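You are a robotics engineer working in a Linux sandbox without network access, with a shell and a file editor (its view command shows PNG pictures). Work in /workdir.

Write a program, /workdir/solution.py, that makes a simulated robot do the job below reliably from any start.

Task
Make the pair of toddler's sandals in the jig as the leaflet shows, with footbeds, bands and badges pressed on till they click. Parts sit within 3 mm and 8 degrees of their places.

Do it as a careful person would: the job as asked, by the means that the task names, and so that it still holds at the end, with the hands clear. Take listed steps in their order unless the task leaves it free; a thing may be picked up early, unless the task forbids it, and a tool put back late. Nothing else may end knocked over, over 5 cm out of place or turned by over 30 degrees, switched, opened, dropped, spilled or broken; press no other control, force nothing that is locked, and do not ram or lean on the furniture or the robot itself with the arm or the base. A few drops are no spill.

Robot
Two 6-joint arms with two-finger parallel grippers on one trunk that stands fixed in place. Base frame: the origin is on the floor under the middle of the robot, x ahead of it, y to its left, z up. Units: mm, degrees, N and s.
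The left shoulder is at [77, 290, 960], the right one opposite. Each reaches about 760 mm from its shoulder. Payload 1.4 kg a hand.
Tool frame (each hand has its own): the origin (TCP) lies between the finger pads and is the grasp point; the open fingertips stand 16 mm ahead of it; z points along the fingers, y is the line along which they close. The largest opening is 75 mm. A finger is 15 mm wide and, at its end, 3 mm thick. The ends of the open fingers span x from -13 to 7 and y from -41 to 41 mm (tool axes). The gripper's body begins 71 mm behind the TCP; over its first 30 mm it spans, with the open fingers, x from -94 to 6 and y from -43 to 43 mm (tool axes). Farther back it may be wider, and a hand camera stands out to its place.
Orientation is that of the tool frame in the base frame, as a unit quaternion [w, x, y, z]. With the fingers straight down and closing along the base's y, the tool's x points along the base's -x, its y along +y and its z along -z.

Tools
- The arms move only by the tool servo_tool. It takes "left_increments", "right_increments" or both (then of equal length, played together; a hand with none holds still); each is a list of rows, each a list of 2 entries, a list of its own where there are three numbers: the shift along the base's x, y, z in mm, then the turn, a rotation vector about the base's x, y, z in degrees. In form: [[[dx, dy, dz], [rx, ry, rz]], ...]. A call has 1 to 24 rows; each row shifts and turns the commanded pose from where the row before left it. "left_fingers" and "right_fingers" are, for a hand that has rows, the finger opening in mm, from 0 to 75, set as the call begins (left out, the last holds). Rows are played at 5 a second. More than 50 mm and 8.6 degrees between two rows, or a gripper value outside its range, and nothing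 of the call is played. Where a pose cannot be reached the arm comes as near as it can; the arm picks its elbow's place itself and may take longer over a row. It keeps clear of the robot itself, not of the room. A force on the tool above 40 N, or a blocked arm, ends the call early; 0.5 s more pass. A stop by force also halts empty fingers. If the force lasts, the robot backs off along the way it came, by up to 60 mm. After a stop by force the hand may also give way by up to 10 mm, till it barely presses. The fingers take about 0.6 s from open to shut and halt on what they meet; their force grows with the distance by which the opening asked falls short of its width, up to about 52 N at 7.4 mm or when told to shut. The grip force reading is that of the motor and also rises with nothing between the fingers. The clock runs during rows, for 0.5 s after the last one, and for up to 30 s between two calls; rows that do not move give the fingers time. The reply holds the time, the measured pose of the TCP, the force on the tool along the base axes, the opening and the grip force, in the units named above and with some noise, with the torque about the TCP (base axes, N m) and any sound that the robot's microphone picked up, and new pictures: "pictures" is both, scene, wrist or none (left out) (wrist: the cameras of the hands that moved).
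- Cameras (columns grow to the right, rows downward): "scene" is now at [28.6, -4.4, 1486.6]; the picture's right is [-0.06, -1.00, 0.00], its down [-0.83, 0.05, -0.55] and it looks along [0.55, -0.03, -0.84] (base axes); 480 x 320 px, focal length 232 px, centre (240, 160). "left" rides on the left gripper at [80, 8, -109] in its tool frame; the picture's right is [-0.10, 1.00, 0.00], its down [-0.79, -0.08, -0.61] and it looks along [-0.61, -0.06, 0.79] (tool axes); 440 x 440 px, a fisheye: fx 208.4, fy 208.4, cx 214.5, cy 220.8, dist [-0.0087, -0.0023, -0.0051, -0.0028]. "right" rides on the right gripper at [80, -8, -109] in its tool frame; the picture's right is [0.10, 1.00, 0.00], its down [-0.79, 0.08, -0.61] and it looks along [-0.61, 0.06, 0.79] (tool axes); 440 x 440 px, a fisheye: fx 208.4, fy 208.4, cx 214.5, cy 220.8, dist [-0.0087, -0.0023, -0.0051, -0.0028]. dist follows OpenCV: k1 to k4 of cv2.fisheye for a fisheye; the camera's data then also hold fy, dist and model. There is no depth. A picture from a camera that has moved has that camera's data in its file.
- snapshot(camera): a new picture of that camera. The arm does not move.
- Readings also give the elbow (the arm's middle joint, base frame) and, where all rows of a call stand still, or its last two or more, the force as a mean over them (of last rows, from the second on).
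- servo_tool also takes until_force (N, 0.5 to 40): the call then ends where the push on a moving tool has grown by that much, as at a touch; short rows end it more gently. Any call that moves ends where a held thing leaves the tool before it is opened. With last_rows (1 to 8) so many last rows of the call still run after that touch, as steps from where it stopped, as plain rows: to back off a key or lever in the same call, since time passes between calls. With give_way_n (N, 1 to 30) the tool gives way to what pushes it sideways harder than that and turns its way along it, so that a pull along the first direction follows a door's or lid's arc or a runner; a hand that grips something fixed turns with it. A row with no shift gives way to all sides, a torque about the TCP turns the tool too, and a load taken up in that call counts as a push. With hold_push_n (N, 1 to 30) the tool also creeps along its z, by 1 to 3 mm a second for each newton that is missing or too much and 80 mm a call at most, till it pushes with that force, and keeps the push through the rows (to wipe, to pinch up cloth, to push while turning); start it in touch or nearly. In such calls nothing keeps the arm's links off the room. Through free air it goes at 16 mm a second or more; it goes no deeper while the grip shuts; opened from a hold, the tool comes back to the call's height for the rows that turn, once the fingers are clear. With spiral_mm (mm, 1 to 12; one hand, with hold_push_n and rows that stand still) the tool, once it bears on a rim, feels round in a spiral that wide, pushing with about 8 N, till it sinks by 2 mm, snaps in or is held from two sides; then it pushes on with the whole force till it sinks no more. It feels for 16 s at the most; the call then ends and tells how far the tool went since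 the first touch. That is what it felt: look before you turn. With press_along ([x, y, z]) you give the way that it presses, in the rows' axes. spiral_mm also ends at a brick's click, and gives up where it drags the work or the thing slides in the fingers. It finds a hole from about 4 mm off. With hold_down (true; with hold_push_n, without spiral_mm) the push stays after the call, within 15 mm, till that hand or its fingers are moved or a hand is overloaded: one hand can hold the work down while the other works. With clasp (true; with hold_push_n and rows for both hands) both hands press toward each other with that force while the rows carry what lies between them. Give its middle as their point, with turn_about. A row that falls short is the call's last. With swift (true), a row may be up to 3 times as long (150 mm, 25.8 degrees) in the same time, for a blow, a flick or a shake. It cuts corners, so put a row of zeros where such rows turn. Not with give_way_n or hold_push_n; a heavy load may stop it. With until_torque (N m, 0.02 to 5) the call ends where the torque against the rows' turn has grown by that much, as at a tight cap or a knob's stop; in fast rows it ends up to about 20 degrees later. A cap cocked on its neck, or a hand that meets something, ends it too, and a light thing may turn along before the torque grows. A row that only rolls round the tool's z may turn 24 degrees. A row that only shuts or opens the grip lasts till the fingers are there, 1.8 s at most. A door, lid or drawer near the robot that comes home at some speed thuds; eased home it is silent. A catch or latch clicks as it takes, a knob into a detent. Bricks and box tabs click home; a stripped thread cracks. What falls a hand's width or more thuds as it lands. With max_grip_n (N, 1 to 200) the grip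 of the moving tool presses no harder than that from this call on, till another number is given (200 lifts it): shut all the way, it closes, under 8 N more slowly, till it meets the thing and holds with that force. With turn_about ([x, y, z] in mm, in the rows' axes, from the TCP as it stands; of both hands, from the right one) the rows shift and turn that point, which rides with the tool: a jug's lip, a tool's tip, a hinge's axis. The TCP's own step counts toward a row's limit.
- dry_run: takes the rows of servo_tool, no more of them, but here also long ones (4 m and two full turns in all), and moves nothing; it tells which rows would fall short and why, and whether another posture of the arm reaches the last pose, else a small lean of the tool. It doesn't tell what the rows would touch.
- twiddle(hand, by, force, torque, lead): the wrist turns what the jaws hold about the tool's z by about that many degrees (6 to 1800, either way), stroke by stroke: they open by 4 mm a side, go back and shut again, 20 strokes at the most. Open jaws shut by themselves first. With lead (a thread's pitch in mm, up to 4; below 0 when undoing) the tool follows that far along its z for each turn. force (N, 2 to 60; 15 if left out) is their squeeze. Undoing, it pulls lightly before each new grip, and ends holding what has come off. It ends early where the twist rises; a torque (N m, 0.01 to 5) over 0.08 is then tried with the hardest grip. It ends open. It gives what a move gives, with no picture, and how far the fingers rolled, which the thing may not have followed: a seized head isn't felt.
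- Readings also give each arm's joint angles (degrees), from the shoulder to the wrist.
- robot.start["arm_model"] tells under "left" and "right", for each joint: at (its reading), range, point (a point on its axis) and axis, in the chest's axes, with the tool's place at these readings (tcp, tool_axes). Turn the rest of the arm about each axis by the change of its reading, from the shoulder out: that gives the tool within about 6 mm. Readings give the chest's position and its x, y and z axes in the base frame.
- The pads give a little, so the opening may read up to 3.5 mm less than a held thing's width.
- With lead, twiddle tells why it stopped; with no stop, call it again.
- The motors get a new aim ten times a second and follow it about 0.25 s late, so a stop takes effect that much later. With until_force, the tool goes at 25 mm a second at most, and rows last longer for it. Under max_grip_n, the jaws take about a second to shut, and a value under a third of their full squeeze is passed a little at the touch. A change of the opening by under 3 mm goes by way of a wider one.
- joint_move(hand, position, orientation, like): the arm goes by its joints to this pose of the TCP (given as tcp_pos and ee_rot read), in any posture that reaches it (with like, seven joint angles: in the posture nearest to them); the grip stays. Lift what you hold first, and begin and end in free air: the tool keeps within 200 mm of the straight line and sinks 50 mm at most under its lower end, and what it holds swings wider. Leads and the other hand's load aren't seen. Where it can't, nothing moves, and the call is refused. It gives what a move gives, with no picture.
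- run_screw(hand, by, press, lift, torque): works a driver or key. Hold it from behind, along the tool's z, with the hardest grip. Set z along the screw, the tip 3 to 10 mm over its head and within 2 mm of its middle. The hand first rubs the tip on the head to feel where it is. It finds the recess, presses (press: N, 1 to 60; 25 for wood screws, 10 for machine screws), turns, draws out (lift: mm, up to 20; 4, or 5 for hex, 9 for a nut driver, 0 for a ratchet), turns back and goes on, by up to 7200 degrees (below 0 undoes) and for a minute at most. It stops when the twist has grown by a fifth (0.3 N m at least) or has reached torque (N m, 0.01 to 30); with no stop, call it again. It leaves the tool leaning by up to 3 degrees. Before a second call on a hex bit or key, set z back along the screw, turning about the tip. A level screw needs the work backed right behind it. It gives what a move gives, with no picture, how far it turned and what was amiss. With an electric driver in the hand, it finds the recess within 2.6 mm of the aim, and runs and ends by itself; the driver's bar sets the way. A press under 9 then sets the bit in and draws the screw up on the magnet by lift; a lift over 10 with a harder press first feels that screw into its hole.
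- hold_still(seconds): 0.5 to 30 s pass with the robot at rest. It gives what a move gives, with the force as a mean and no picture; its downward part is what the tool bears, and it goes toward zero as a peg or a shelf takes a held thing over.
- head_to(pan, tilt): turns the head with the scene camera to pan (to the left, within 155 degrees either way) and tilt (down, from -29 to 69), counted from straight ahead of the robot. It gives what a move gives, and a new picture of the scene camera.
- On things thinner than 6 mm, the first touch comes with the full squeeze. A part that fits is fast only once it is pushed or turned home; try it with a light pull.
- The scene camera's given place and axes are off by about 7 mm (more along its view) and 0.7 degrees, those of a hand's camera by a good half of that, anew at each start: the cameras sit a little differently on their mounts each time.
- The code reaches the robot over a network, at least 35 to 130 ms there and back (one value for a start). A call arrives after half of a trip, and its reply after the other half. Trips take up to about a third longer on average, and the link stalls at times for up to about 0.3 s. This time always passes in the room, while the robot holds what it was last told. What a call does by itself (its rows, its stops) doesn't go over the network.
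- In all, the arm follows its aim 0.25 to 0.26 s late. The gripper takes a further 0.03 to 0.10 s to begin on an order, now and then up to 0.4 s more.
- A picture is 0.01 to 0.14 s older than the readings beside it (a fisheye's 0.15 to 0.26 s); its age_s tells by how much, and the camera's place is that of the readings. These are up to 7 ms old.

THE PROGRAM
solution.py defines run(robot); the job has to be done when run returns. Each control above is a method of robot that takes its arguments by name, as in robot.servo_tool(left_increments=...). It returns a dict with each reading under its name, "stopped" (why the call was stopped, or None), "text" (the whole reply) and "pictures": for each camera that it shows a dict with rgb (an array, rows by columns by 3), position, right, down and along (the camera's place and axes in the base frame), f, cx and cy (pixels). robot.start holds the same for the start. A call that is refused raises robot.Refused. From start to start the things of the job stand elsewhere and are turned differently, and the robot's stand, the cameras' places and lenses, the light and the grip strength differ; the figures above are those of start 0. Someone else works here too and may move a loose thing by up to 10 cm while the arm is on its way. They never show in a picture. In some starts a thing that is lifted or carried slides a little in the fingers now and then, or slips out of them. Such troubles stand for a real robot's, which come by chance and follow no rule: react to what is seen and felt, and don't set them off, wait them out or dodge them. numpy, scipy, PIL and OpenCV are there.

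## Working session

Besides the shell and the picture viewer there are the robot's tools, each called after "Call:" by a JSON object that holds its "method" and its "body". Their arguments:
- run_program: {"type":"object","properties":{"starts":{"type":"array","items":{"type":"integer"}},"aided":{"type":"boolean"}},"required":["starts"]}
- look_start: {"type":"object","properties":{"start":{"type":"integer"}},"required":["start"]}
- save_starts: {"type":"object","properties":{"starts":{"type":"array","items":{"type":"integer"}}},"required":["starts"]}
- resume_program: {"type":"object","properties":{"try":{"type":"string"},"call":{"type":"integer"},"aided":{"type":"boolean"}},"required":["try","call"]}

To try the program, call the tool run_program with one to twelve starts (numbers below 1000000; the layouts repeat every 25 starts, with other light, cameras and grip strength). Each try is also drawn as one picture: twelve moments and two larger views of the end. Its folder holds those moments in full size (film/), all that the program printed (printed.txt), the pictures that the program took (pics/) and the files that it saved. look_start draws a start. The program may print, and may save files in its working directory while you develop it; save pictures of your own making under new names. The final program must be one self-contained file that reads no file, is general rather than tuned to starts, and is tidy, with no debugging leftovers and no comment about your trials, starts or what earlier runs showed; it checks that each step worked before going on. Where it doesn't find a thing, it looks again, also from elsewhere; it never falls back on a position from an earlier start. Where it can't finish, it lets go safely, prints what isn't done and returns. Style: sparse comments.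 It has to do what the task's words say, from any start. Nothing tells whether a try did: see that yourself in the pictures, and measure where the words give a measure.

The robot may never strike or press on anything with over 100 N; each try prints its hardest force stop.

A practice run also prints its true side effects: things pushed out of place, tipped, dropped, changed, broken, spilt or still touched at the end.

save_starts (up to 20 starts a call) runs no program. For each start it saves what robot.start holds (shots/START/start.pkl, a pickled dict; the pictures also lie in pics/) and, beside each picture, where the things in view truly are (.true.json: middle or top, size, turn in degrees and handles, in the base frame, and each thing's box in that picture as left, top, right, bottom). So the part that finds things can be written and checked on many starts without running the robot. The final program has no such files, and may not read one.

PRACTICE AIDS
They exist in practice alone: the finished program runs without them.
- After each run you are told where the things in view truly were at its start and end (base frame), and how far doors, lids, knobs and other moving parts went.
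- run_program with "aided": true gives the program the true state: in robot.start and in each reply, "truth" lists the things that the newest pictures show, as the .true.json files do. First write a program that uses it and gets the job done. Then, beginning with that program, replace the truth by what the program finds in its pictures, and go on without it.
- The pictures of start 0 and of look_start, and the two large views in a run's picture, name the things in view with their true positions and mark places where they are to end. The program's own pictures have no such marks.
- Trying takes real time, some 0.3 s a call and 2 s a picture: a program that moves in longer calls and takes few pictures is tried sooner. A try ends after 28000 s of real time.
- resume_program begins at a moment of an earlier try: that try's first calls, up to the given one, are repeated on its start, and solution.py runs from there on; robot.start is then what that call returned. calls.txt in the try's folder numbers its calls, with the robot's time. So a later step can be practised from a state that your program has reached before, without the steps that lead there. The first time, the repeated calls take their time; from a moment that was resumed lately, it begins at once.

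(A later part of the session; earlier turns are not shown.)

```bash
cd /workdir; cat src/d_arm.py src/e_parts.py
```

```text
# ---------------------------------------------------------------- arms

STILL = np.zeros(6)
PLAY = 0.165
BODY_PATCH = np.s_[375:425, 190:250]
DETOURS = sorted(itertools.product(range(-200, 81, 10), range(-40, 41, 5)), key=lambda d: np.hypot(d[0], 2.5 * d[1]))
LOCAL_ERROR = (0.9, 0.9, 0.9, 0.2, 0.2, 0.2)


class Arm:
    """One arm: its readings, the model of where its tool truly is, and its moves."""

    def __init__(self, robot, belief, name):
        self.robot, self.belief, self.name = robot, belief, name
        self.side = 1 if name == 'left' else -1
        self.pivot = EYE
        self.rest = hand_pose((270, 290, 1020), 0, 8) if self.side > 0 else hand_pose((230, -510, 1020), -45, 8)
        self.stand = belief.add((15, 15, 15, 1.2, 1.2, 2))
        self.zero = belief.add([2.2] * 6)
        self.sag = belief.add((0, 0.03, 0.03, 0.4, 0.4, 0), (0, 0.04, 0.04, 0.7, 0.7, 0))
        self.slack = belief.add([0.03], PLAY)
        self.local = belief.add(LOCAL_ERROR)
        self.mount = belief.add((3.1, 1.6, 3.7, 0.3, 0.3, 0.3))
        self.cells = np.r_[self.stand, self.zero, self.sag, self.slack, self.local]
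        self.reading = self.held = self.holding = self.grasp = None
        self.trail, self.clicks, self.popped = 0.0, 0, False
        self.grey = 3 * robot.start['pictures'][name]['rgb'][BODY_PATCH].mean(axis=(0, 1))
        self.read(robot.start)

    def read(self, reply):
        w, x, y, z = reply[self.name + '_ee_rot']
        T = pose(reply[self.name + '_tcp_pos'], np.degrees(Rotation.from_quat([x, y, z, w]).as_rotvec()))
        q = joints_for(T, self.side)[0]
        if self.reading is not None:
            moved = gap(self.reading, T)
            self.belief.fade(self.local, np.exp(-size(moved[:3]) / 300 - size(moved[3:]) / 60 - 0.01), LOCAL_ERROR)
            # The first joint has play: the link trails its motor.
            self.trail = np.clip(self.trail - (q[0] - self.q[0]) / PLAY, -1, 1)
        self.reply, self.reading, self.q = reply, T, q
        self.load = weight_torques(q, self.side)
        self.force = np.array(reply[self.name + '_force'])
        self.width = reply[self.name + '_width']

    def listen(self, reply):
        """Count the catches that are heard to take, less those that come undone."""
        sounds = str(reply.get('heard'))
        self.clicks += sounds.count('snap') + sounds.count('click') - sounds.count('pop')
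        self.popped |= 'pop' in sounds

    def world(self, x):
        return nudge(self.pivot, x[self.stand]) @ inv(self.pivot)

    def tool(self, x=None):
        x = self.belief.x if x is None else x
        q = self.q + x[self.zero] + x[self.sag] * self.load
        q[:1] += x[self.slack] * self.trail
        return nudge(self.world(x) @ chain(q, self.side)[-1], x[self.local])

    def tips(self, x=None):
        """The height of the fingertips."""
        return put(self.tool(x), TIP_CORNERS)[:, 2].min()

    def camera(self, x=None):
        x = self.belief.x if x is None else x
        return self.tool(x) @ nudge(MOUNT[self.side], x[self.mount])

    def bearing(self, point):
        return np.degrees(np.arctan2(point[1] - 300 * self.side, point[0] - 60))

    def posed(self, q):
        other = copy.copy(self)
        other.q, other.load = q, weight_torques(q, self.side)
        return other

    def joints(self, T):
        """The joint readings at which the tool truly is at T, and the span of the arm there."""
        x = self.belief.x
        q, span = joints_for(inv(self.world(x)) @ T, self.side)
        return q - x[self.zero] - x[self.sag] * weight_torques(q, self.side), span

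    def follows(self, P, margin=2.0):
        """Whether a command is within the joints' ranges and clear of the robot's own platform."""
        q, span = joints_for(P, self.side)
        if span > 514 - margin or np.any((q < JOINT_RANGE[:, 0] + margin) | (q > JOINT_RANGE[:, 1] - margin)):
            return False
        x, y, z = put(P, hand_points(75)).T
        return not np.any((x < 166 + margin) & (np.abs(y) < 450) & (z < 858) | (np.hypot(x - 60, np.abs(y) - 300) < 82))

    def reaches(self, T, margin=4.0):
        return joints_for(T, self.side)[1] < 545 and self.follows(self.command(T), margin)

    def doubt(self, T):
        """How much a picture taken at T would tell about the arm's errors."""
        J = self.belief.twists(self.posed(self.joints(T)[0]).camera, np.r_[self.stand, self.zero, self.sag, self.mount])
        J = np.vstack([J[:3] * 280, J[3:] + np.cross(J[:3].T, T[:3, 3]).T])
        return np.linalg.slogdet(np.eye(6) + J @ self.belief.P @ J.T)[1]

    def command(self, T):
        """The pose that the readings show while the tool truly is at T."""
        q = joints_for(T, self.side)[0]
        return chain(q, self.side)[-1] @ inv(self.posed(q).tool()) @ T

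    def play(self, rows, width=None, **options):
        """Play rows of shifts and turns; returns why the robot stopped them, or None."""
        if width is not None:
            options[self.name + '_fingers'] = float(np.clip(width, 0, 75))
        for k in range(0, len(rows), 24):
            options[self.name + '_increments'] = [[row[:3].tolist(), row[3:].tolist()] for row in rows[k:k + 24]]
            try:
                reply = self.robot.servo_tool(**options)
            except self.robot.Refused as refusal:
                raise Trouble(f'the {self.name} arm refused a move: {refusal}') from None
            self.read(reply)
            self.listen(reply)
            if reply['stopped'] or 'out of reach' in reply['text']:
                return reply['stopped'] or 'out of reach'
        return None

    def shift(self, step, pace=25.0, rest=2, **options):
        step = np.r_[step, np.zeros(6 - len(step))]
        count = int(max(size(step[:3]) / pace, size(step[3:]) / 7)) + 1
        return self.play([step / count] * count + [STILL] * rest, **options)

    def step_to(self, T):
        """The change of the command that brings the tool to T, play and the command's lead included."""
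        now, goal = self.joints(self.tool())[0], self.joints(T)[0]
        if abs(goal[0] - now[0]) > 0.03:
            goal[0] += self.belief.x[self.slack][0] * (self.trail + np.sign(goal[0] - now[0]))
        return gap(chain(now, self.side)[-1], chain(goal, self.side)[-1])

    def move(self, T, **options):
        return self.shift(self.step_to(T), **options)

    def settle(self, T, within, point=(0, 0, 0)):
        """Creep until a point that rides on the tool is where it would be with the tool at T.

        The joints stick and slip, so each small step lands a little differently.
        """
        for k in range(10):
            miss = put(T, point) - put(self.tool(), point)
            if max(size(miss[:2]), abs(miss[2]) / 2, size(gap(self.tool(), T)[3:]) / 1.3) < within * (1 + k / 10):
                return
            if size(miss) > 25 or self.shift(self.step_to(T) * (0.75 if size(miss) < 3 else 1)):
                raise Trouble(f'the {self.name} arm met something')

    def eased(self, T, rise, clear):
        """A pose near T at its safe height, leaned or drawn in or out till the arm can have it."""
        outward = unit(np.r_[T[:2, 3] - (60, 300 * self.side), 0])
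        for shift, lean in DETOURS:
            P = nudge(T, np.r_[outward * shift, np.cross(outward, UP) * lean])
            P = lifted(P, rise(P))
            if self.reaches(P, 3) and clear(P):
                return P
        return lifted(T, rise(T))

    def travel(self, T, rise, clear, **options):
        """Up to the safe height, across in joint space, and down to T."""
        last = self.joints(T)[0]
        count = int(max(np.abs(last - self.q).max() / 3, size(gap(self.tool(), T)[:3]) / 10)) + 1
        joints = np.linspace(self.q, last, count + 1)
        way = [self.eased(self.posed(q).tool(), rise, clear) for q in joints]
        heights = np.array([P[2, 3] for P in way])
        safe = ndimage.maximum_filter1d(heights, 5)
        safe[[0, -1]] = np.maximum(safe[[0, -1]], (self.tool()[2, 3], T[2, 3]))
        way = [lifted(P, more) for P, more in zip(way, safe - heights)]
        path = [self.reading] + [self.command(P) for P in way + [T]]
        steps = np.array([gap(A, B) for A, B in zip(path, path[1:])])
        # The first joint slows down before it stops, or its link would be thrown across the play.
        turn = np.r_[0, np.abs(np.diff(joints[:, 0])) / (0.5 + 0.4 * np.abs(joints[1:, 0] - last[0])), 0]
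        time = np.r_[0, np.cumsum(np.max([size(steps[:, :3]) / (20 if self.held else 40), size(steps[:, 3:]) / 8, turn], axis=0))]
        places = np.interp(np.linspace(0, time[-1], int(time[-1]) + 2), time, np.arange(len(path)))
        path = [nudge(path[k], steps[k] * (place - k)) for place in places for k in [min(int(place), len(steps) - 1)]]
        stopped = self.play([gap(A, B) for A, B in zip(path, path[1:])] + [STILL] * 2, **options)
        if stopped or size(gap(self.tool(), T)[:3]) > 30:
            raise Trouble(f'the {self.name} arm did not get to its goal: {stopped or "it was held back"}')

    def emptied(self):
        """Whether the fingers have lost what they held."""
        return self.held is not None and self.width < self.holding - 7

    def feel_down(self, depth, stray=np.inf):
        """Sink slowly by at most that depth; returns whether the tool met something.

        The joints' friction can stop a move as well, so only a second stop at one height counts.
        """
        start, last, clicks = self.reading[:3, 3], np.inf, self.clicks
        for force in (6, 9, 9, 10, 11, 12):
            stopped = self.shift((0, 0, start[2] - depth - self.reading[2, 3]), pace=1.5, rest=0, until_force=force)
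            if not stopped or self.emptied():
                return False
            if last - self.reading[2, 3] < 1.2 or self.clicks > clicks or size(self.reading[:2, 3] - start[:2]) > stray:
                break
            last = self.reading[2, 3]
        return True

    def push(self, force, rows=(STILL,) * 3, **options):
        """Keep pushing down with that force while the rows are played."""
        self.play(rows, hold_push_n=force, press_along=[0, 0, -1], **options)

    def unload(self):
        for _ in range(5):
            if self.force[2] > 5:
                self.shift((0, 0, (self.force[2] - 2) / 2))

    def snapshot(self):
        reply = self.robot.snapshot(camera=self.name)
        self.listen(reply)
        picture = reply['pictures'][self.name]
        self.grey += picture['rgb'][BODY_PATCH].mean(axis=(0, 1))
        view = View(picture, self.grey)
        view.T = self.camera()
        return view

    def solids(self):
        T = self.tool()
        return [(prism, T) for prism in gripper_shape(self.width)]


def track(arm, view, parts, others=(), reaches=(6, 4, 3, 2, 2), fingers=False):
    """Fit the parts' edges to the view, update the belief and note the share found of each part."""
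    belief = arm.belief
    prior, P = belief.x.copy(), belief.P
    camera = belief.twists(arm.camera, np.r_[arm.cells, arm.mount])
    items = [(part.shape.colour, 1.5 if part.shape.small else 0.25, part.pose, part.twists() - camera) for part in parts]
    if fingers:
        items.append(('dark', 0.2, arm.tool, belief.twists(arm.tool, arm.cells) - camera))
    gripper = gripper_shape(arm.width)
    for k, reach in enumerate(reaches):
        view.T = arm.camera()
        if k % 2 == 0:
            solids = {p: (p.shape, p.pose()) for p in (*parts, *others) if p.shape is not PLATE}
            hand = [(prism, arm.tool()) for prism in gripper]
            edges = [visible_edges(view, part.shape, part.pose(), hand + [s for p, s in solids.items() if p is not part])
                     for part in parts] + [finger_edges(arm.width)] * fingers
        H, b, shares = np.zeros_like(P), np.zeros_like(prior), []
        for (colour, blur, where, J), found in zip(items, edges):
            info, pull, share = edge_terms(view, colour, blur, where(), found, reach)
            H += J.T @ info @ J
            b += J.T @ pull
            shares.append(share)
        after = np.linalg.solve(np.eye(len(P)) + P @ H, P)
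        belief.x = prior + after @ (b + H @ (belief.x - prior))
    belief.P = (after + after.T) / 2
    view.T = arm.camera()
    for part, share, found in zip(parts, shares, edges):
        part.share, part.extent = share, found[-1].sum()


# ---------------------------------------------------------------- the parts list

LEANS = (12, 20, 4, 28, -5, 34, 40, 45, -14, 49, -24, 55, -33, 61, 67)
Grip = collections.namedtuple('Grip', 'x y yaw width tips final skew', defaults=[True, 0])


class Grasp:
    """A grip with the fingers at one lean.

    T is the tool's pose in the piece's frame, and squared is that once the pads have turned a skewed piece.
    """

    def __init__(self, grip, lean):
        self.width, self.tips, self.final, self.lean = grip.width, grip.tips, grip.final, lean
        T = hand_pose((grip.x, grip.y, 0), grip.yaw, lean) @ pose(-PINCH)
        self.squared = lifted(T, grip.tips - put(T, TIP_CORNERS)[:, 2].min())
        self.T = at(grip.x, grip.y, 0, grip.skew) @ at(-grip.x, -grip.y, 0) @ self.squared
        self.opening, self.excess = min(grip.width + 18 + abs(grip.skew), 75), 3 + abs(grip.skew) / 2
        self.cost = abs(lean - 14) / 30 + max(-lean, 0) / 12 + abs(grip.skew) / 5


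class Piece(Part):
    """A part of the sandals: where it belongs on its support, and how it is handled.

    entry is how far above its seat it first meets the support. A grip that is not final only
    serves to move it about the bench. pads are points on its top to press on. hooks are rounds
    (x, y, radius) whose edge a fingertip can draw it by; those of no radius are pockets.
    """

    def __init__(self, belief, name, shape, support, seat, entry, grips, pads=((0, 0),), hooks=(), clicks=False):
        super().__init__(belief, name, shape)
        self.support, self.seat, self.entry, self.clicks = support, seat, entry, clicks
        self.grasps = [Grasp(grip, lean) for lean in LEANS for grip in grips]
        self.pads, self.hooks = [(x, y, shape.height) for x, y in pads], hooks
        self.side = 1 if name.startswith('left') else -1
        self.last_seen = self.ground = None
        self.covered = False

    def goal(self):
        return self.support.pose() @ self.seat

    def astray(self):
        """How far each corner is from its place."""
        T, goal, corners = self.pose(), self.goal(), self.shape.corners
        turn = heading(T) - heading(goal)
        return size(put(T, corners) - put(goal @ at(0, 0, 0, turn - wrap(turn, self.shape.period or 0.01)), corners))

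    def stack(self):
        """The piece and all that it will rest on."""
        return [self] + (self.support.stack() if isinstance(self.support, Piece) else [self.support])

    def lose(self):
        self.last_seen = self.centre()
        self.base = self.holder = None


def across(shape, yaw, tips):
    """The grip on the middle of a small shape."""
    reach = put(at(0, 0, 0, -yaw), shape.corners)[:, 1]
    return Grip(*put(at(0, 0, 0, yaw), (0, (reach.max() + reach.min()) / 2, 0))[:2], yaw, np.ptp(reach), tips)


def parts_list(belief, jig):
    """The pieces in the leaflet's order."""
    steps = [[] for _ in range(6)]
    for side, word, low, high, badge in ((1, 'left', 'orange', 'teal', ('star', 'yellow', 5, 6.5)),
                                         (-1, 'right', 'teal', 'orange', ('flower', 'purple', 6, 8.3))):
        def add(step, name, *details, **options):
            steps[step].append(Piece(belief, f'{word} {name}', *details, **options))
            return steps[step][-1]

        def waist(tips):
            return [Grip(-30, 0, yaw, 64.5, tips) for yaw in (0, 180)]

        pads = [(6, 0), (52, -20 * side), (-83, 0)]
        sole = add(0, 'sole', foot_shape('white', SOLE_HEIGHT, POCKETS, side), jig,
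                   at(SEAT_X, side * SEAT_Y, PLATE_HEIGHT), RIM_HEIGHT, waist(8.5), pads, [(MODULE_X, 0, 0), (CUSHION_X, 0, 0)])
        for name, shape, x, yaws in (('light module', MODULE, MODULE_X, (0, 90)), ('squeaker', SQUEAKER, SQUEAKER_X, (0,)),
                                     ('heel cushion', CUSHION, CUSHION_X, (0,))):
            add(1, name, shape, sole, at(x, 0, SOLE_HEIGHT - POCKET), POCKET,
                [across(shape, yaw, POCKET + 1) for yaw in yaws], hooks=[(0, 0, size(shape.corners[:, :2]).max())])
        bed = add(2, 'footbed', foot_shape('blue', BED_HEIGHT, SLOTS, side), sole, at(0, 0, SOLE_HEIGHT), 9,
                  waist(3), pads, [(-65, 0, 28), (-15, 0, 34), (28, 0, 39), (55, -11 * side, 25)], clicks=True)
        for step, name, shape, x, span, tips in (
                (3, 'low band', band_shape(low, 69, 46, 29.4), LOW_X, 69, 16),
                (4, 'high band', band_shape(high, 60, 58, 37.7, [circle(0, 0, 4, 16)]), HIGH_X, 60, 23)):
            band = add(step, name, shape, bed, at(x, 0, BED_HEIGHT - TAB), TAB,
                       [Grip(0, 0, 0, span, tips), Grip(0, 8 - span / 2, 90, 28, shape.height - 22, False)]
                       + [Grip(0, -6, 90, 28, shape.height - 15, False, skew) for skew in (0, -24, 24)], clicks=True)
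        shape = badge_shape(*badge[1:])
        add(5, f'{badge[0]} badge', shape, band, at(0, 0, band.shape.height - 6), 6,
            [across(shape, yaw, 7.5) for yaw in range(0, 360, 36 if badge[2] == 5 else 60)], clicks=True)
    return [piece for step in steps for piece in step]
```

```bash
cd /workdir; cat src/f_bench.py
```

```text
# ---------------------------------------------------------------- the bench

WALL = 540.0
BADGE_SPACING = 61.0
Sighting = collections.namedtuple('Sighting', 'score shape T weight')


class Bench:
    """What is known about the jig and the things around it, and the looking that tells it."""

    def __init__(self, robot):
        self.robot, self.belief = robot, Belief()
        self.arms = [Arm(robot, self.belief, name) for name in ('left', 'right')]
        self.pieces, self.fixed, self.obstacles, self.failures = [], [], {}, []
        self.vantages = itertools.cycle(((0, 0, 300), (40, -70, 260), (-30, 60, 240)))
        self.busy = self.jig = self.leaflet = None

    def park(self, arm):
        self.go(arm, arm.rest, width=75)

    def go(self, arm, T, **options):
        """Take the hand to T, round the leaflet; a load is carried low, a bare hand goes over everything."""
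        load = put(arm.held.local(), arm.held.shape.samples[::4, :3]) if arm.held else np.zeros((0, 3))
        points = np.vstack([hand_points(round(arm.width) if arm.held else 75), load])
        things = self.things([arm.held]) + [(rim.shape, rim.pose()) for rim in self.fixed[1:]]
        top = max([put(where, shape.corners)[:, 2].max() for shape, where in things] + [TABLE + 65])

        def rise(P):
            placed = put(P, points)
            if not arm.held:
                return max(top + 25 - placed[:, 2].min(), 0)
            under = relief[tuple(np.clip(np.int32(placed[:, :2].T / 5 + 200), 0, 399))]
            return 20 + arm.held.shape.radius / 10 + (under - placed[:, 2]).max()

        relief = np.full((400, 400), TABLE)
        for shape, where in things if arm.held else ():
            corners = put(where, shape.corners)
            mask = cv2.fillConvexPoly(np.zeros((400, 400), np.uint8), cv2.convexHull(np.int32(corners[:, 1::-1] / 5 + 200)), 1)
            relief = np.maximum(relief, cv2.dilate(mask, cv2.getStructuringElement(cv2.MORPH_ELLIPSE, (11, 11))) * corners[:, 2].max())
        arm.travel(T, rise, lambda P: self.inside(put(P, points)) > 15, **options)

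    def inside(self, points):
        """How far the points keep from the wall and the leaflet."""
        if self.jig is None:
            return np.inf
        return min(WALL - put(inv(self.jig), points)[:, 1].max(), LEAFLET.distance(self.leaflet, points) - 6)

    def in_sight(self, arm, T, point):
        """Whether the camera of a hand at T sees the point past the robot's own platform."""
        x, y, z = put(inv(arm.world(self.belief.x)), np.linspace(put(T, MOUNT[arm.side][:3, 3]), point, 24)).T
        return not np.any((x < 166) & (np.abs(y) < 450) & (z < 850))

    def mishaps(self, arm, T):
        """How often things have lately gone wrong with the hand over that place, turned that way."""
        return sum(hand is arm and size(F[:2, 3] - T[:2, 3]) < 20 and size(gap(F, T)[3:]) < 6 for hand, F in self.failures)

    def use(self, arm):
        """Get the other arm out of the way."""
        if self.busy not in (None, arm):
            self.park(self.busy)
        self.busy = arm

    def find_jig(self):
        for pan in (None, 0, 25, -25):
            reply = self.robot.snapshot(camera='scene') if pan is None else self.robot.head_to(pan=pan, tilt=58)
            rgb = reply['pictures']['scene']['rgb'] + 1.0
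            view = View(reply['pictures']['scene'], np.median(rgb / rgb.sum(axis=2, keepdims=True), axis=(0, 1)))
            score, T = self.match_plate(view, [], at(490, 0, TABLE), 450)
            if score > 0.7:
                return self.set_jig(T, view)
        raise Trouble('the jig is not in sight')

    def match_plate(self, view, solids, near, within):
        found = [match_blob(view, blob, PLATE, TABLE, solids) for blob in view.blobs('wood') if blob.sum() > 600]
        found = [(score, at(*T[:3, 3], wrap(heading(T), 180))) for score, T in found]
        return max((item for item in found if size(gap(near, item[1]) * (1, 1, 0, 0, 0, within / 20)) < within),
                   key=lambda item: item[0], default=(0, EYE))

    def set_jig(self, T, view):
        self.jig = T
        self.fixed = [Part(self.belief, 'jig', PLATE, T)]
        self.fixed += [Part(self.belief, 'rim', rim_shape(side), T @ at(SEAT_X, side * SEAT_Y, PLATE_HEIGHT))
                       for side in (1, -1)]
        self.pieces = parts_list(self.belief, self.fixed[0])
        self.obstacles = {NEXT_JOB: T}
        for arm in self.arms:
            arm.pivot = T
        self.arms[0].rest = hand_pose((270, min(T[1, 3] + WALL - 130, 480), 1020), 10, 8)
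        # The leaflet's stand is what hides the bench behind the jig.
        grid = np.mgrid[0:view.light.shape[1]:2, 0:view.light.shape[0]:2].reshape(2, -1).T
        x, y = put(inv(T), view.on_level(grid, TABLE))[:, :2].T
        grid = grid[(x > 120) & (x < 340) & (np.abs(y) < 330)]
        rays, seen = view.rays(grid), view.like('table')[grid[:, 1], grid[:, 0]] < 0.5
        p = climb(lambda p: overlap(LEAFLET.blocks(T @ at(p[0], p[1], 0, p[2]), view.T[:3, 3], rays), seen),
                  np.array([255.0, 0, 0]), (2, 3, 0.6), (4,) * 7 + (2, 2, 2, 1, 1, 1))[1]
        self.leaflet = T @ at(p[0], p[1], 0, p[2])

    def viewpoint(self, arm, point, distance, swing, lean, roll=0.0):
        """A tool pose whose camera has the point in clear view, below the fingers."""
        back = np.array([0.24, 0, -0.97]) * distance - (80, 0, -109)
        return hand_pose(point, arm.bearing(point) + swing, lean, roll) @ pose(back)

    def calibrate(self, arm):
        """Learn the camera's mount from the fingers and the arm's errors from views of the jig."""
        self.use(arm)
        centre = put(self.jig, (-10, 0, PLATE_HEIGHT))
        views = [self.viewpoint(arm, centre, *choice) for choice in itertools.product(
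            (280, 240), (0, -35, 35, -70, 70), (5, 15, 25, 35, 45), (0, -12, 12))]
        views = [T for T in views if T[2, 3] > TABLE + 115 and self.room(T, 75, []) > 40]
        for k in range(6):
            ranked = sorted(views, key=lambda T: 8 * T[2, 2] - arm.doubt(T)) if k else views
            self.go(arm, next(T for T in ranked if arm.reaches(T, 10)))
            view = arm.snapshot()
            if k < 2:
                track(arm, view, [], reaches=(12, 10, 8, 6, 4, 3, 2, 2), fingers=True)
            if k == 0:
                score, T = self.match_plate(view, arm.solids(), self.jig, 90)
                if score > 0.6:
                    self.belief.x[arm.stand] += gap(T, self.jig)
            track(arm, view, self.fixed[:1], self.fixed, reaches=(24, 18, 12, 8, 6, 4, 3, 2))
            track(arm, view, self.fixed[1:], fingers=k > 1)

    def known(self):
        return [piece for piece in self.pieces if piece.base is not None]

    def things(self, ignore):
        return [(p.shape, p.pose()) for p in self.known() + self.fixed[:1] if p not in ignore] + list(self.obstacles.items())

    def room(self, T, width, things):
        """How far a hand at T keeps from the wall, the leaflet, the bench and the things on it."""
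        points = put(T, hand_points(round(width)))
        gaps = [self.inside(points), points[hand_points(round(width))[:, 2] < -30, 2].min() - TABLE]
        return min(gaps + [shape.distance(where, points) for shape, where in things
                           if size(put(where, shape.middle) - T[:3, 3]) < 170 + shape.radius])

    def space(self, shape, T, things):
        """How far a shape that lies at T keeps from the things around it and from the bench's edges."""
        def outline(shape, T):
            return put(T, shape.samples[::3, :3]) * (1, 1, 0) + (0, 0, TABLE + 5)

        points = outline(shape, T)
        x, y, _ = put(inv(self.jig), points).T
        gaps = [self.inside(points), x.min() + 240, 510 - y.max()]
        for other, where in things:
            if size(put(where, other.middle) - T[:3, 3]) < other.radius + shape.radius + 50:
                gaps += [other.distance(where, points), shape.distance(T, outline(other, where))]
        return min(gaps)

    def look_at(self, point, distance, swings=(0, -25, 25, -50, 50)):
        """Bring a camera to where it sees the point well; returns that arm and the view."""
        for arm in sorted(self.arms, key=lambda a: abs(point[1] - 300 * a.side) - 150 * (a is self.busy)):
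            for farther, lean, swing in itertools.product((0, 50, 110), (8, 16, 24, 32, 40, 48), swings):
                T = self.viewpoint(arm, point, distance + farther, swing, lean)
                if (arm.reaches(T, 8) and T[2, 3] > TABLE + 75 and self.in_sight(arm, T, point) and not self.mishaps(arm, T)
                        and self.room(T, 75, self.things([])) > 20):
                    self.use(arm)
                    self.go(arm, T, width=75)
                    return arm, arm.snapshot()
        raise Trouble('no camera gets a view of that place')

    def on_bench(self, point):
        x, y, _ = put(inv(self.jig), point)
        return -260 < x < 300 and -610 < y < 530 and LEAFLET.distance(self.leaflet, [point]) > -5

    def sightings(self, arm, view, shapes, near=None, within=np.inf):
        """For each blob in the view that no known piece explains, the shapes that it may be."""
        found, solids, eye = [], arm.solids(), view.T[:3, 3]
        for colour in sorted({shape.colour for shape in shapes}):
            known = [(p.shape, p.pose()) for p in self.known() if p.shape.colour == colour]
            for blob in view.blobs(colour):
                pixels = np.argwhere(blob)[:, ::-1]
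                point = view.on_level(pixels.mean(axis=0), TABLE + 15)
                area = len(pixels) * (size(point - eye) / view.focal[0]) ** 2
                if not self.on_bench(point) or (near is not None and size(point[:2] - near[:2]) > within):
                    continue
                if hidden(eye, view.rays(pixels[::len(pixels) // 60 + 1]), np.inf, known).mean() > 0.3:
                    continue
                for shape in shapes:
                    if shape.colour == colour and 0.2 < area / shape.radius ** 2 < 5:
                        score, T = match_blob(view, blob, shape, TABLE + shape.floor, solids)
                        rays = put(T, shape.corners) - eye
                        shown = np.mean(view.shows(view.project(eye + rays)) & ~hidden(eye, rays, 1, solids))
                        if score > 0.4:
                            found.append(Sighting(score, shape, T, shown ** 3 * (350 / size(T[:3, 3] - eye)) ** 2))
        return found

    def survey(self):
        """Look over the whole bench and give each missing piece the blob that fits it best."""
        found, wanted = [], [piece for piece in self.pieces if piece.base is None]
        dx, dy, distance = next(self.vantages)
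        for y, x in ((380, -130), (380, 110), (170, 110), (130, -130), (-130, -130), (-170, 110), (-390, 110), (-390, -130)):
            arm, view = self.look_at(put(self.jig, (x + dx, y + dy, 0)), distance)
            found += self.sightings(arm, view, {piece.shape for piece in wanted})
        places = []
        for item in sorted(found, key=lambda item: -item.weight * item.score ** 6):
            same = [place for place in places if place[0].shape.colour == item.shape.colour
                    and size(place[0].T[:2, 3] - item.T[:2, 3]) < 14 + 0.45 * item.shape.radius]
            same[0].append(item) if same else places.append([item])
        flowers = [place[0].T[:2, 3] for place in places if place[0].shape.colour == 'purple']
        offers = []
        for (k, place), piece in itertools.product(enumerate(places), wanted):
            items = [item for item in place if item.shape is piece.shape]
            if items:
                T = items[0].T
                weights = np.array([item.weight * item.score ** 4 for item in items])
                score = weights @ [item.score for item in items] / (weights.sum() + 0.02)
                if piece.shape.floor:
                    # The badges stand side by side in their holder.
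                    score += 0.3 * any(abs(size(T[:2, 3] - flower) - BADGE_SPACING) < 9 for flower in flowers)
                offers.append((score + 2e-5 * piece.side * put(inv(self.jig), T[:3, 3])[1], k, piece, T))
        taken = set()
        for score, k, piece, T in sorted(offers, key=lambda offer: -offer[0]):
            if score > 0.45 and not {k, piece} & taken:
                taken |= {k, piece}
                self.sight(piece, T)
                say('survey', piece.name, score, T[:3, 3], heading(T))
        badges = [piece.centre() for piece in self.known() if piece.shape.floor]
        if len(badges) == 2 and HOLDER not in self.obstacles:
            self.obstacles[HOLDER] = at(*np.mean(badges, axis=0)[:2], TABLE, heading(self.jig))

    def sight(self, piece, T):
        if piece.shape.floor:
            T = at(*T[:3, 3], heading(self.jig))
        piece.locate(T, (6, 6, 0.2, 0.1, 0.1, 8 * bool(piece.shape.period)))
        piece.ground = TABLE + (HOLDER.height if piece.shape.floor else 0)

    def resight(self, arm, view, piece):
        """Look for a missing piece near where it was."""
        found = self.sightings(arm, view, [piece.shape], piece.last_seen, 190)
        best = max(found, key=lambda item: item.score * item.weight ** 0.1, default=None)
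        say('resight', piece.name, [(round(item.score, 2), round(item.weight, 2), item.T[:3, 3]) for item in found])
        if best and best.score > 0.56 and best.weight > 0.3:
            self.sight(piece, best.T)

    def register(self, arm, view, reaches):
        """Fit the jig and what is built in it."""
        parts = self.fixed + [p for p in self.pieces if p.done and not (p.shape.small or p.covered)]
        track(arm, view, parts, self.known(), reaches)
        say('watch', {p.name: p.share and round(float(p.share), 2) for p in parts}, self.belief.x[arm.local])

    def stray(self, arm, view, shape, near, within):
        """The silhouette of the likeliest blob near a point that is of the shape's colour and of no known piece."""
        eye, best = view.T[:3, 3], (np.inf, None)
        distance = size(near - eye)
        twins = [(p.shape, nudge(p.pose(), np.r_[shift, 0, 0, 0])) for p in self.known() if p.shape.colour == shape.colour
                 for shift in lattice((-2, 2, 2), (-2, 2, 2), (-2, 2, 2))]
        for blob in view.blobs(shape.colour):
            blob[blob.copy()] = ~hidden(eye, view.rays(np.argwhere(blob)[:, ::-1]), np.inf, twins)
            if 0.25 < blob.sum() * (distance / view.focal[0] / shape.radius) ** 2 < 5:
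                point = view.on_level(np.argwhere(blob)[:, ::-1].mean(axis=0), near[2])
                if self.on_bench(point) and size(point - near) < within:
                    best = min(best, ((size(point - near) + within / 2) / blob.sum(), blob), key=lambda item: item[0])
        if best[1] is not None:
            return Silhouette(view, best[1], arm.solids() + twins, self.things([]))

    def hunt(self, piece):
        """Look from three sides for a piece that may have tipped over or landed on something."""
        near, looks = piece.last_seen, []
        for distance, swings in ((270, (0, -25, 25, -50, 50)), (180, (-45, -30, -15, 0, 25)), (180, (45, 30, 15, 0, -25)),
                                 (150, (0, -15, 15, -30, 30))):
            arm, view = self.look_at(near, distance, swings)
            if size(near[:2] - self.jig[:2, 3]) < 200:
                self.register(arm, view, (7, 5, 4, 3, 2, 2))
            look = self.stray(arm, view, piece.shape, near, 45 + piece.shape.radius / 2 if looks else 190)
            if look and look.seen.any():
                looks.append(look)
                near = meeting(looks, [look.seen for look in looks])
        if len(looks) < 2:
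            return
        shape = piece.shape
        upright, tipped = (match_views(looks, shape, tilts) for tilts in ((0,), (10, 35, 60, 90)))
        score, T = upright if upright[0] > tipped[0] - (0.06 if shape.small else 0.03) else tipped
        corners = put(T, shape.corners)
        say('hunt', piece.name, len(looks), upright[0], tipped[0], put(T, shape.middle), heading(T), T[:3, 2], tipped[1][:3, 2])
        if score > 0.55:
            piece.locate(T, (1.5, 1.5, 1, 1, 1, 3))
            piece.ground = None
            if T[2, 2] > 0.98 and abs(T[2, 3] - TABLE - shape.floor) < 5 and PLATE.distance(self.jig, corners) > 0:
                self.sight(piece, at(*T[:2, 3], TABLE + shape.floor, heading(T)))

    def find(self, piece):
        if piece.last_seen is not None:
            self.hunt(piece)
        if piece.base is None:
            self.survey()
        if piece.base is None:
            raise Trouble(f'the {piece.name} is not in sight')

    def tint(self, arm, view, piece):
        """How much of a piece the view shows, and how much of that has its colour."""
        points = put(piece.pose(), (piece.shape.samples[::2, :3] - piece.shape.middle) * 0.85 + piece.shape.middle)
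        pixels, eye = view.project(points), view.T[:3, 3]
        solids = arm.solids() + [(p.shape, p.pose()) for p in self.known() if p is not piece]
        shown = view.shows(pixels) & ~hidden(eye, points - eye, 1, solids)
        return shown.mean(), sample(view.like(piece.shape.colour), pixels[shown]).mean() if shown.any() else 0.0

    def notice(self, arm, view):
        """Keep up with loose pieces that someone has moved."""
        for piece in [p for p in self.known() if not p.done and not p.holder and size(p.centre() - view.T[:3, 3]) < 300]:
            shown, tint = self.tint(arm, view, piece)
            if shown > 0.7 and tint < 0.08:
                say('gone', piece.name)
                piece.lose()
                self.resight(arm, view, piece)

    def tell_apart(self, arm, view, piece):
        """Swap the places of two like-coloured pieces if this one is in truth the other."""
        for other in self.pieces:
            if other.shape.colour == piece.shape.colour and other is not piece and not other.done:
                here, piece.base = piece.base, None
                found = self.sightings(arm, view, [piece.shape, other.shape], here[:3, 3], 45)
                piece.base = here
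                say('apart', piece.name, [(item.shape is piece.shape, round(item.score, 3)) for item in found])
                best = max(found, key=lambda item: item.score + 0.03 * (item.shape is piece.shape), default=None)
                if best and best.shape is other.shape and best.score > 0.85:
                    piece.lose() if other.base is None else self.sight(piece, other.pose())
                    self.sight(other, best.T)
                    raise Trouble(f'that is the {other.name}')

    def fitted(self, arm, view, piece):
        """The share of the piece's edges that the last fit found; none where its colour is missing."""
        return (piece.share or 0.0) * (self.tint(arm, view, piece)[1] > 0.15)

    def confirm(self, arm, view, piece):
        """Fit a loose piece to the view, where it is believed to lie or else where its colour shows."""
        for least in (0.6 if piece.shape.small else 0.72, 0.5):
            saved = self.belief.save()
            parts = [piece] + self.fixed[:int(size(piece.centre()[:2] - self.jig[:2, 3]) < 260)]
            track(arm, view, parts, self.known() + self.fixed, (9, 6, 4, 3, 2, 2))
            say('confirm', piece.name, piece.share or 0, piece.centre(), 'tint', self.tint(arm, view, piece)[1])
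            if self.fitted(arm, view, piece) > least:
                return
            self.belief.restore(saved)
            piece.lose()
            if least > 0.5:
                self.resight(arm, view, piece)
            if piece.base is None:
                raise Trouble(f'the {piece.name} is not where it was')

    def refit(self, arm, view, piece, sigma):
        """Fit a piece that may have slid up or down and shifted by about sigma."""
        others = [p for p in self.known() if p.done or not piece.holder]
        saved, back = self.belief.save(), (arm.tool() if piece.holder else EYE)[:3, :3].T
        up, right = np.r_[back @ UP, 0, 0, 0], np.r_[0, 0, 0, back @ view.T[:3, 0]]
        # A piece that stays put in the hand looks the same each time, so only its first picture counts.
        seen = piece.share is not None
        track(arm, view, [piece], others, (3, 2, 2))
        share, extent = self.fitted(arm, view, piece), piece.extent
        best = share + 0.1, share, saved if seen else self.belief.save(), None
        for shift, pitch in itertools.product((0, -3.5, 3.5, -7, 7), (0,) if piece.shape.small else (0, -9, 9)):
            if best[0] > 0.9 + 0.1 * (shift == pitch == 0):
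                break
            self.belief.restore(saved)
            # The outline of a small piece tells next to nothing of its distance and its tilt.
            noise = np.minimum(sigma, (0.7, 0.7, 0.7, 0.5, 0.5, 9)) if piece.shape.small else sigma
            self.belief.loosen(piece.cells, np.vstack([np.diag(noise), 2.5 * up]))
            self.belief.x[piece.cells] += up * shift + right * pitch
            track(arm, view, [piece], others, (7, 4, 3, 2))
            share = self.fitted(arm, view, piece)
            score = share * min(1, (piece.extent + 3) / (extent + 1))
            best = max(best, (score, share, self.belief.save(), (shift, pitch)), key=lambda fit: fit[0])
        piece.share = best[1]
        self.belief.restore(best[2])
        say('refit', piece.name, best[1], best[3], self.belief.x[piece.cells])

    def examine(self, piece):
        arm, view = self.look_at(piece.centre(), 190)
        if len(self.failures) > 1 and piece.ground and not piece.shape.small:
            self.tell_apart(arm, view, piece)
        self.confirm(arm, view, piece)
        self.notice(arm, view)
```

```bash
cd /workdir; cat src/g_plan.py
```

```text
# ---------------------------------------------------------------- planning

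def awkwardness(point):
    """How far a place is from where either arm works best."""
    return abs(np.hypot(point[0] - 60, abs(point[1]) - 300) - 385)


class Planner(Bench):
    """Chooses arms, grasps and spots."""
    margin = 5.0

    def cost(self, arm, T, width, things, margin=None):
        """How awkward it is to have the hand at T; infinite where it cannot be there."""
        margin = margin or self.margin
        if size(T[:2, 3] - self.arms[arm.side > 0].rest[:2, 3]) < 260 + 2 * margin:
            return np.inf
        if not (arm.reaches(T, margin) and arm.reaches(lifted(T, 55), margin) and self.in_sight(arm, T, T[:3, 3])):
            return np.inf
        room = self.room(T, width, things)
        if room < margin / 4 - 0.5 or put(T, TIP_CORNERS)[:, 2].min() - abs(T[2, 1]) * width / 2 < TABLE + 0.5:
            return np.inf
        q, span = arm.joints(T)
        strain = (q[5] / 110) ** 2 + max(span - 480, 0) / 30 + 12 * T[2, 1] ** 2 * (width > 0)
        return 6 / np.clip(room, 0.5, 12) + strain + 1.5 * self.mishaps(arm, T)

    def cheapest(self, arm, piece, where, G, width, things, margin=None):
        """The least cost of holding the piece at a place with the tool at G, and the twin pose that has it."""
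        return min(((self.cost(arm, where @ twin @ G, width, things, margin), twin) for twin in piece.shape.twins()),
                   key=lambda item: item[0])

    def around(self, piece):
        """What the hand must keep clear of at the piece."""
        things = self.things(piece.stack() if size(piece.pose()[:3, 3] - piece.goal()[:3, 3]) < 25 else [piece])
        return [thing for thing in things if thing[0] is not HOLDER or not piece.shape.floor]

    def holds(self, piece, where, things, choices=None):
        """The costs of the arms and grasps that can have the piece at a place."""
        costs = {(arm, grasp): self.cheapest(arm, piece, where, grasp.T, grasp.opening, things)[0] + grasp.cost
                 for arm, grasp in choices or itertools.product(self.arms, piece.grasps)}
        return {choice: cost for choice, cost in costs.items() if cost < np.inf}

    def spots(self, piece):
        """Free places on the bench where the piece can lie, the handiest first."""
        here, things = piece.centre()[:2], self.things([piece])
        places = [here] + [put(self.jig, (x, y, 0))[:2] for x in range(-200, 161, 20) for y in range(-460, 461, 20)]
        places.sort(key=lambda p: size(p - here) / 4 + size(p - self.jig[:2, 3]) / 4 + awkwardness(p))
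        for least, stride in ((16, 2), (8, 1)):
            for place, yaw in itertools.product(places[::stride], range(0, piece.shape.period or 1, 20)):
                spot = at(*place, TABLE, yaw) @ pose(-piece.shape.middle * (1, 1, 0))
                if awkwardness(place) < 170 and self.space(piece.shape, spot, things) > least:
                    yield spot

    def plan(self, piece):
        """An arm and a grasp for the piece, and a spot where it must be taken anew, if any."""
        takes = self.holds(piece, piece.pose(), self.around(piece))
        gives = self.holds(piece, piece.goal(), self.things(piece.stack()),
                           [(arm, grasp) for arm in self.arms for grasp in piece.grasps if grasp.final])
        # The wrist yields when leaning fingers press down.
        gives = {choice: cost + max(choice[1].lean - 20, 0) / 4 for choice, cost in gives.items()}
        plans = [(takes[choice] + gives[choice], *choice, None) for choice in takes if choice in gives]
        loss = min([plan[0] for plan in plans], default=np.inf) - min(takes.values(), default=0) - min(gives.values(), default=0)
        # A badge cannot stand on the bench.
        if takes and gives and loss > 4.5 and not piece.shape.floor:
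            choices = sorted(takes, key=takes.get)[:8] + sorted(gives, key=gives.get)[:5]
            for spot in self.spots(piece):
                costs = self.holds(piece, spot, self.things([piece]), choices)
                first = [(takes[choice] + costs[choice], *choice) for choice in costs if choice in takes]
                second = [gives[choice] + costs[choice] for choice in costs if choice in gives]
                if first and second:
                    cost, arm, grasp = min(first, key=lambda item: item[0])
                    plans.append((cost + min(second) + 3, arm, grasp, spot))
                if len(plans) > 8:
                    break
        return min(plans, key=lambda plan: plan[0], default=[None])[1:]

    def pointing(self, point, things, way=STILL[:3], yaw=None):
        """The cost, arm and pose that put the shut fingertips on a point and draw them along a way."""
        best = np.inf, None, None
        for arm, lean, spin in itertools.product(self.arms, (8, 22, 35, 45, 52, 58, 63), (0, 90, -90)):
            for swing in (0, -45, 45, -90, 90) if yaw is None else [wrap(yaw - arm.bearing(point))]:
                penalty = lean / (25 if way.any() else 8) + abs(swing) / 60 + abs(spin) / 90
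                if penalty < best[0]:
                    T = hand_pose(point, arm.bearing(point) + swing, lean) @ pose((0, 0, -TIP), (0, 0, spin))
                    T = lifted(T, point[2] - put(T, TIP_CORNERS)[:, 2].min())
                    cost = penalty + self.cost(arm, T, 0, things, 3)
                    for share in (1, 0.5):
                        cost += cost < best[0] and self.cost(arm, pose(way * share) @ T, 0, things, 9) / 2
                    best = min(best, (cost, arm, T), key=lambda item: item[0])
        return best

    def strokes(self, piece):
        """Points to hook the piece at, ways to draw it, where it ends then and the yaw that the hand needs."""
        things, start = self.things([piece]), piece.pose()
        least = min(8, self.space(piece.shape, start, things) - 1)
        for (x, y, radius), side, turn in itertools.product(piece.hooks, range(0, 360, 20), (0, -30, 30)):
            ray = put(at(x, y, piece.shape.height - 5, side), lattice((radius, radius * 1.4 + 8, 12), (0, 0, 1), (0, 0, 1)))
            point = next((p for p in ray if not radius or piece.shape.distance(EYE, [p]) > 7), None)
            if point is None or turn and radius < 20:
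                continue
            yaw, end = heading(start) + side + turn, start
            step = put(at(0, 0, 0, yaw), (-10, 0, 0))
            for count in range(1, 10 if radius else 13):
                end = dragged(end, point if radius else (x, y, 0), piece.shape.middle, piece.shape.radius / 2, step)
                if self.space(piece.shape, end, things) < least:
                    break
                if count % 3 == 0:
                    yield put(start, point), step * (count + 1.2), end, yaw if radius else None

    def plan_drag(self, piece):
        """An arm, its pose at the piece and a way that draw the piece to where a hand can take it."""
        things, choices = self.things([piece]), []
        for point, way, end, yaw in sorted(self.strokes(piece), key=lambda stroke: awkwardness(stroke[2][:2, 3])):
            cost, arm, T = self.pointing(point, things, way, yaw)
            if arm:
                takes = self.holds(piece, end, things)
                ease = min(takes.values()) - min(len(takes), 8) if takes else 20
                choices.append((ease + awkwardness(end[:2, 3]) / 30 + cost / 2 + size(way) / 100, arm, T, way, end))
            if len(choices) > 25:
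                break
        return min(choices, key=lambda choice: choice[0], default=[None])[1:]

    def plan_room(self, piece):
        """A neighbour that is in the piece's way, an arm and a grasp for it, and a spot to move it to."""
        loose = [p for p in self.known() if p is not piece and not p.done and not p.shape.floor]
        for other in sorted(loose, key=lambda p: size(p.centre() - piece.centre()) + p.shape.radius)[:7]:
            here, other.base = other.base, None
            plan = self.plan(piece)
            other.base = here
            takes = plan and self.holds(other, other.pose(), self.around(other))
            for spot in self.spots(other) if takes else ():
                if min(size(spot[:2, 3] - T[:2, 3]) for T in (piece.pose(), plan[2]) if T is not None) > 170:
                    costs = self.holds(other, spot, self.things([other]), takes)
                    if costs and min(costs.values()) < 3:
                        return other, *min(costs, key=lambda choice: costs[choice] + takes[choice]), spot
        return None
```

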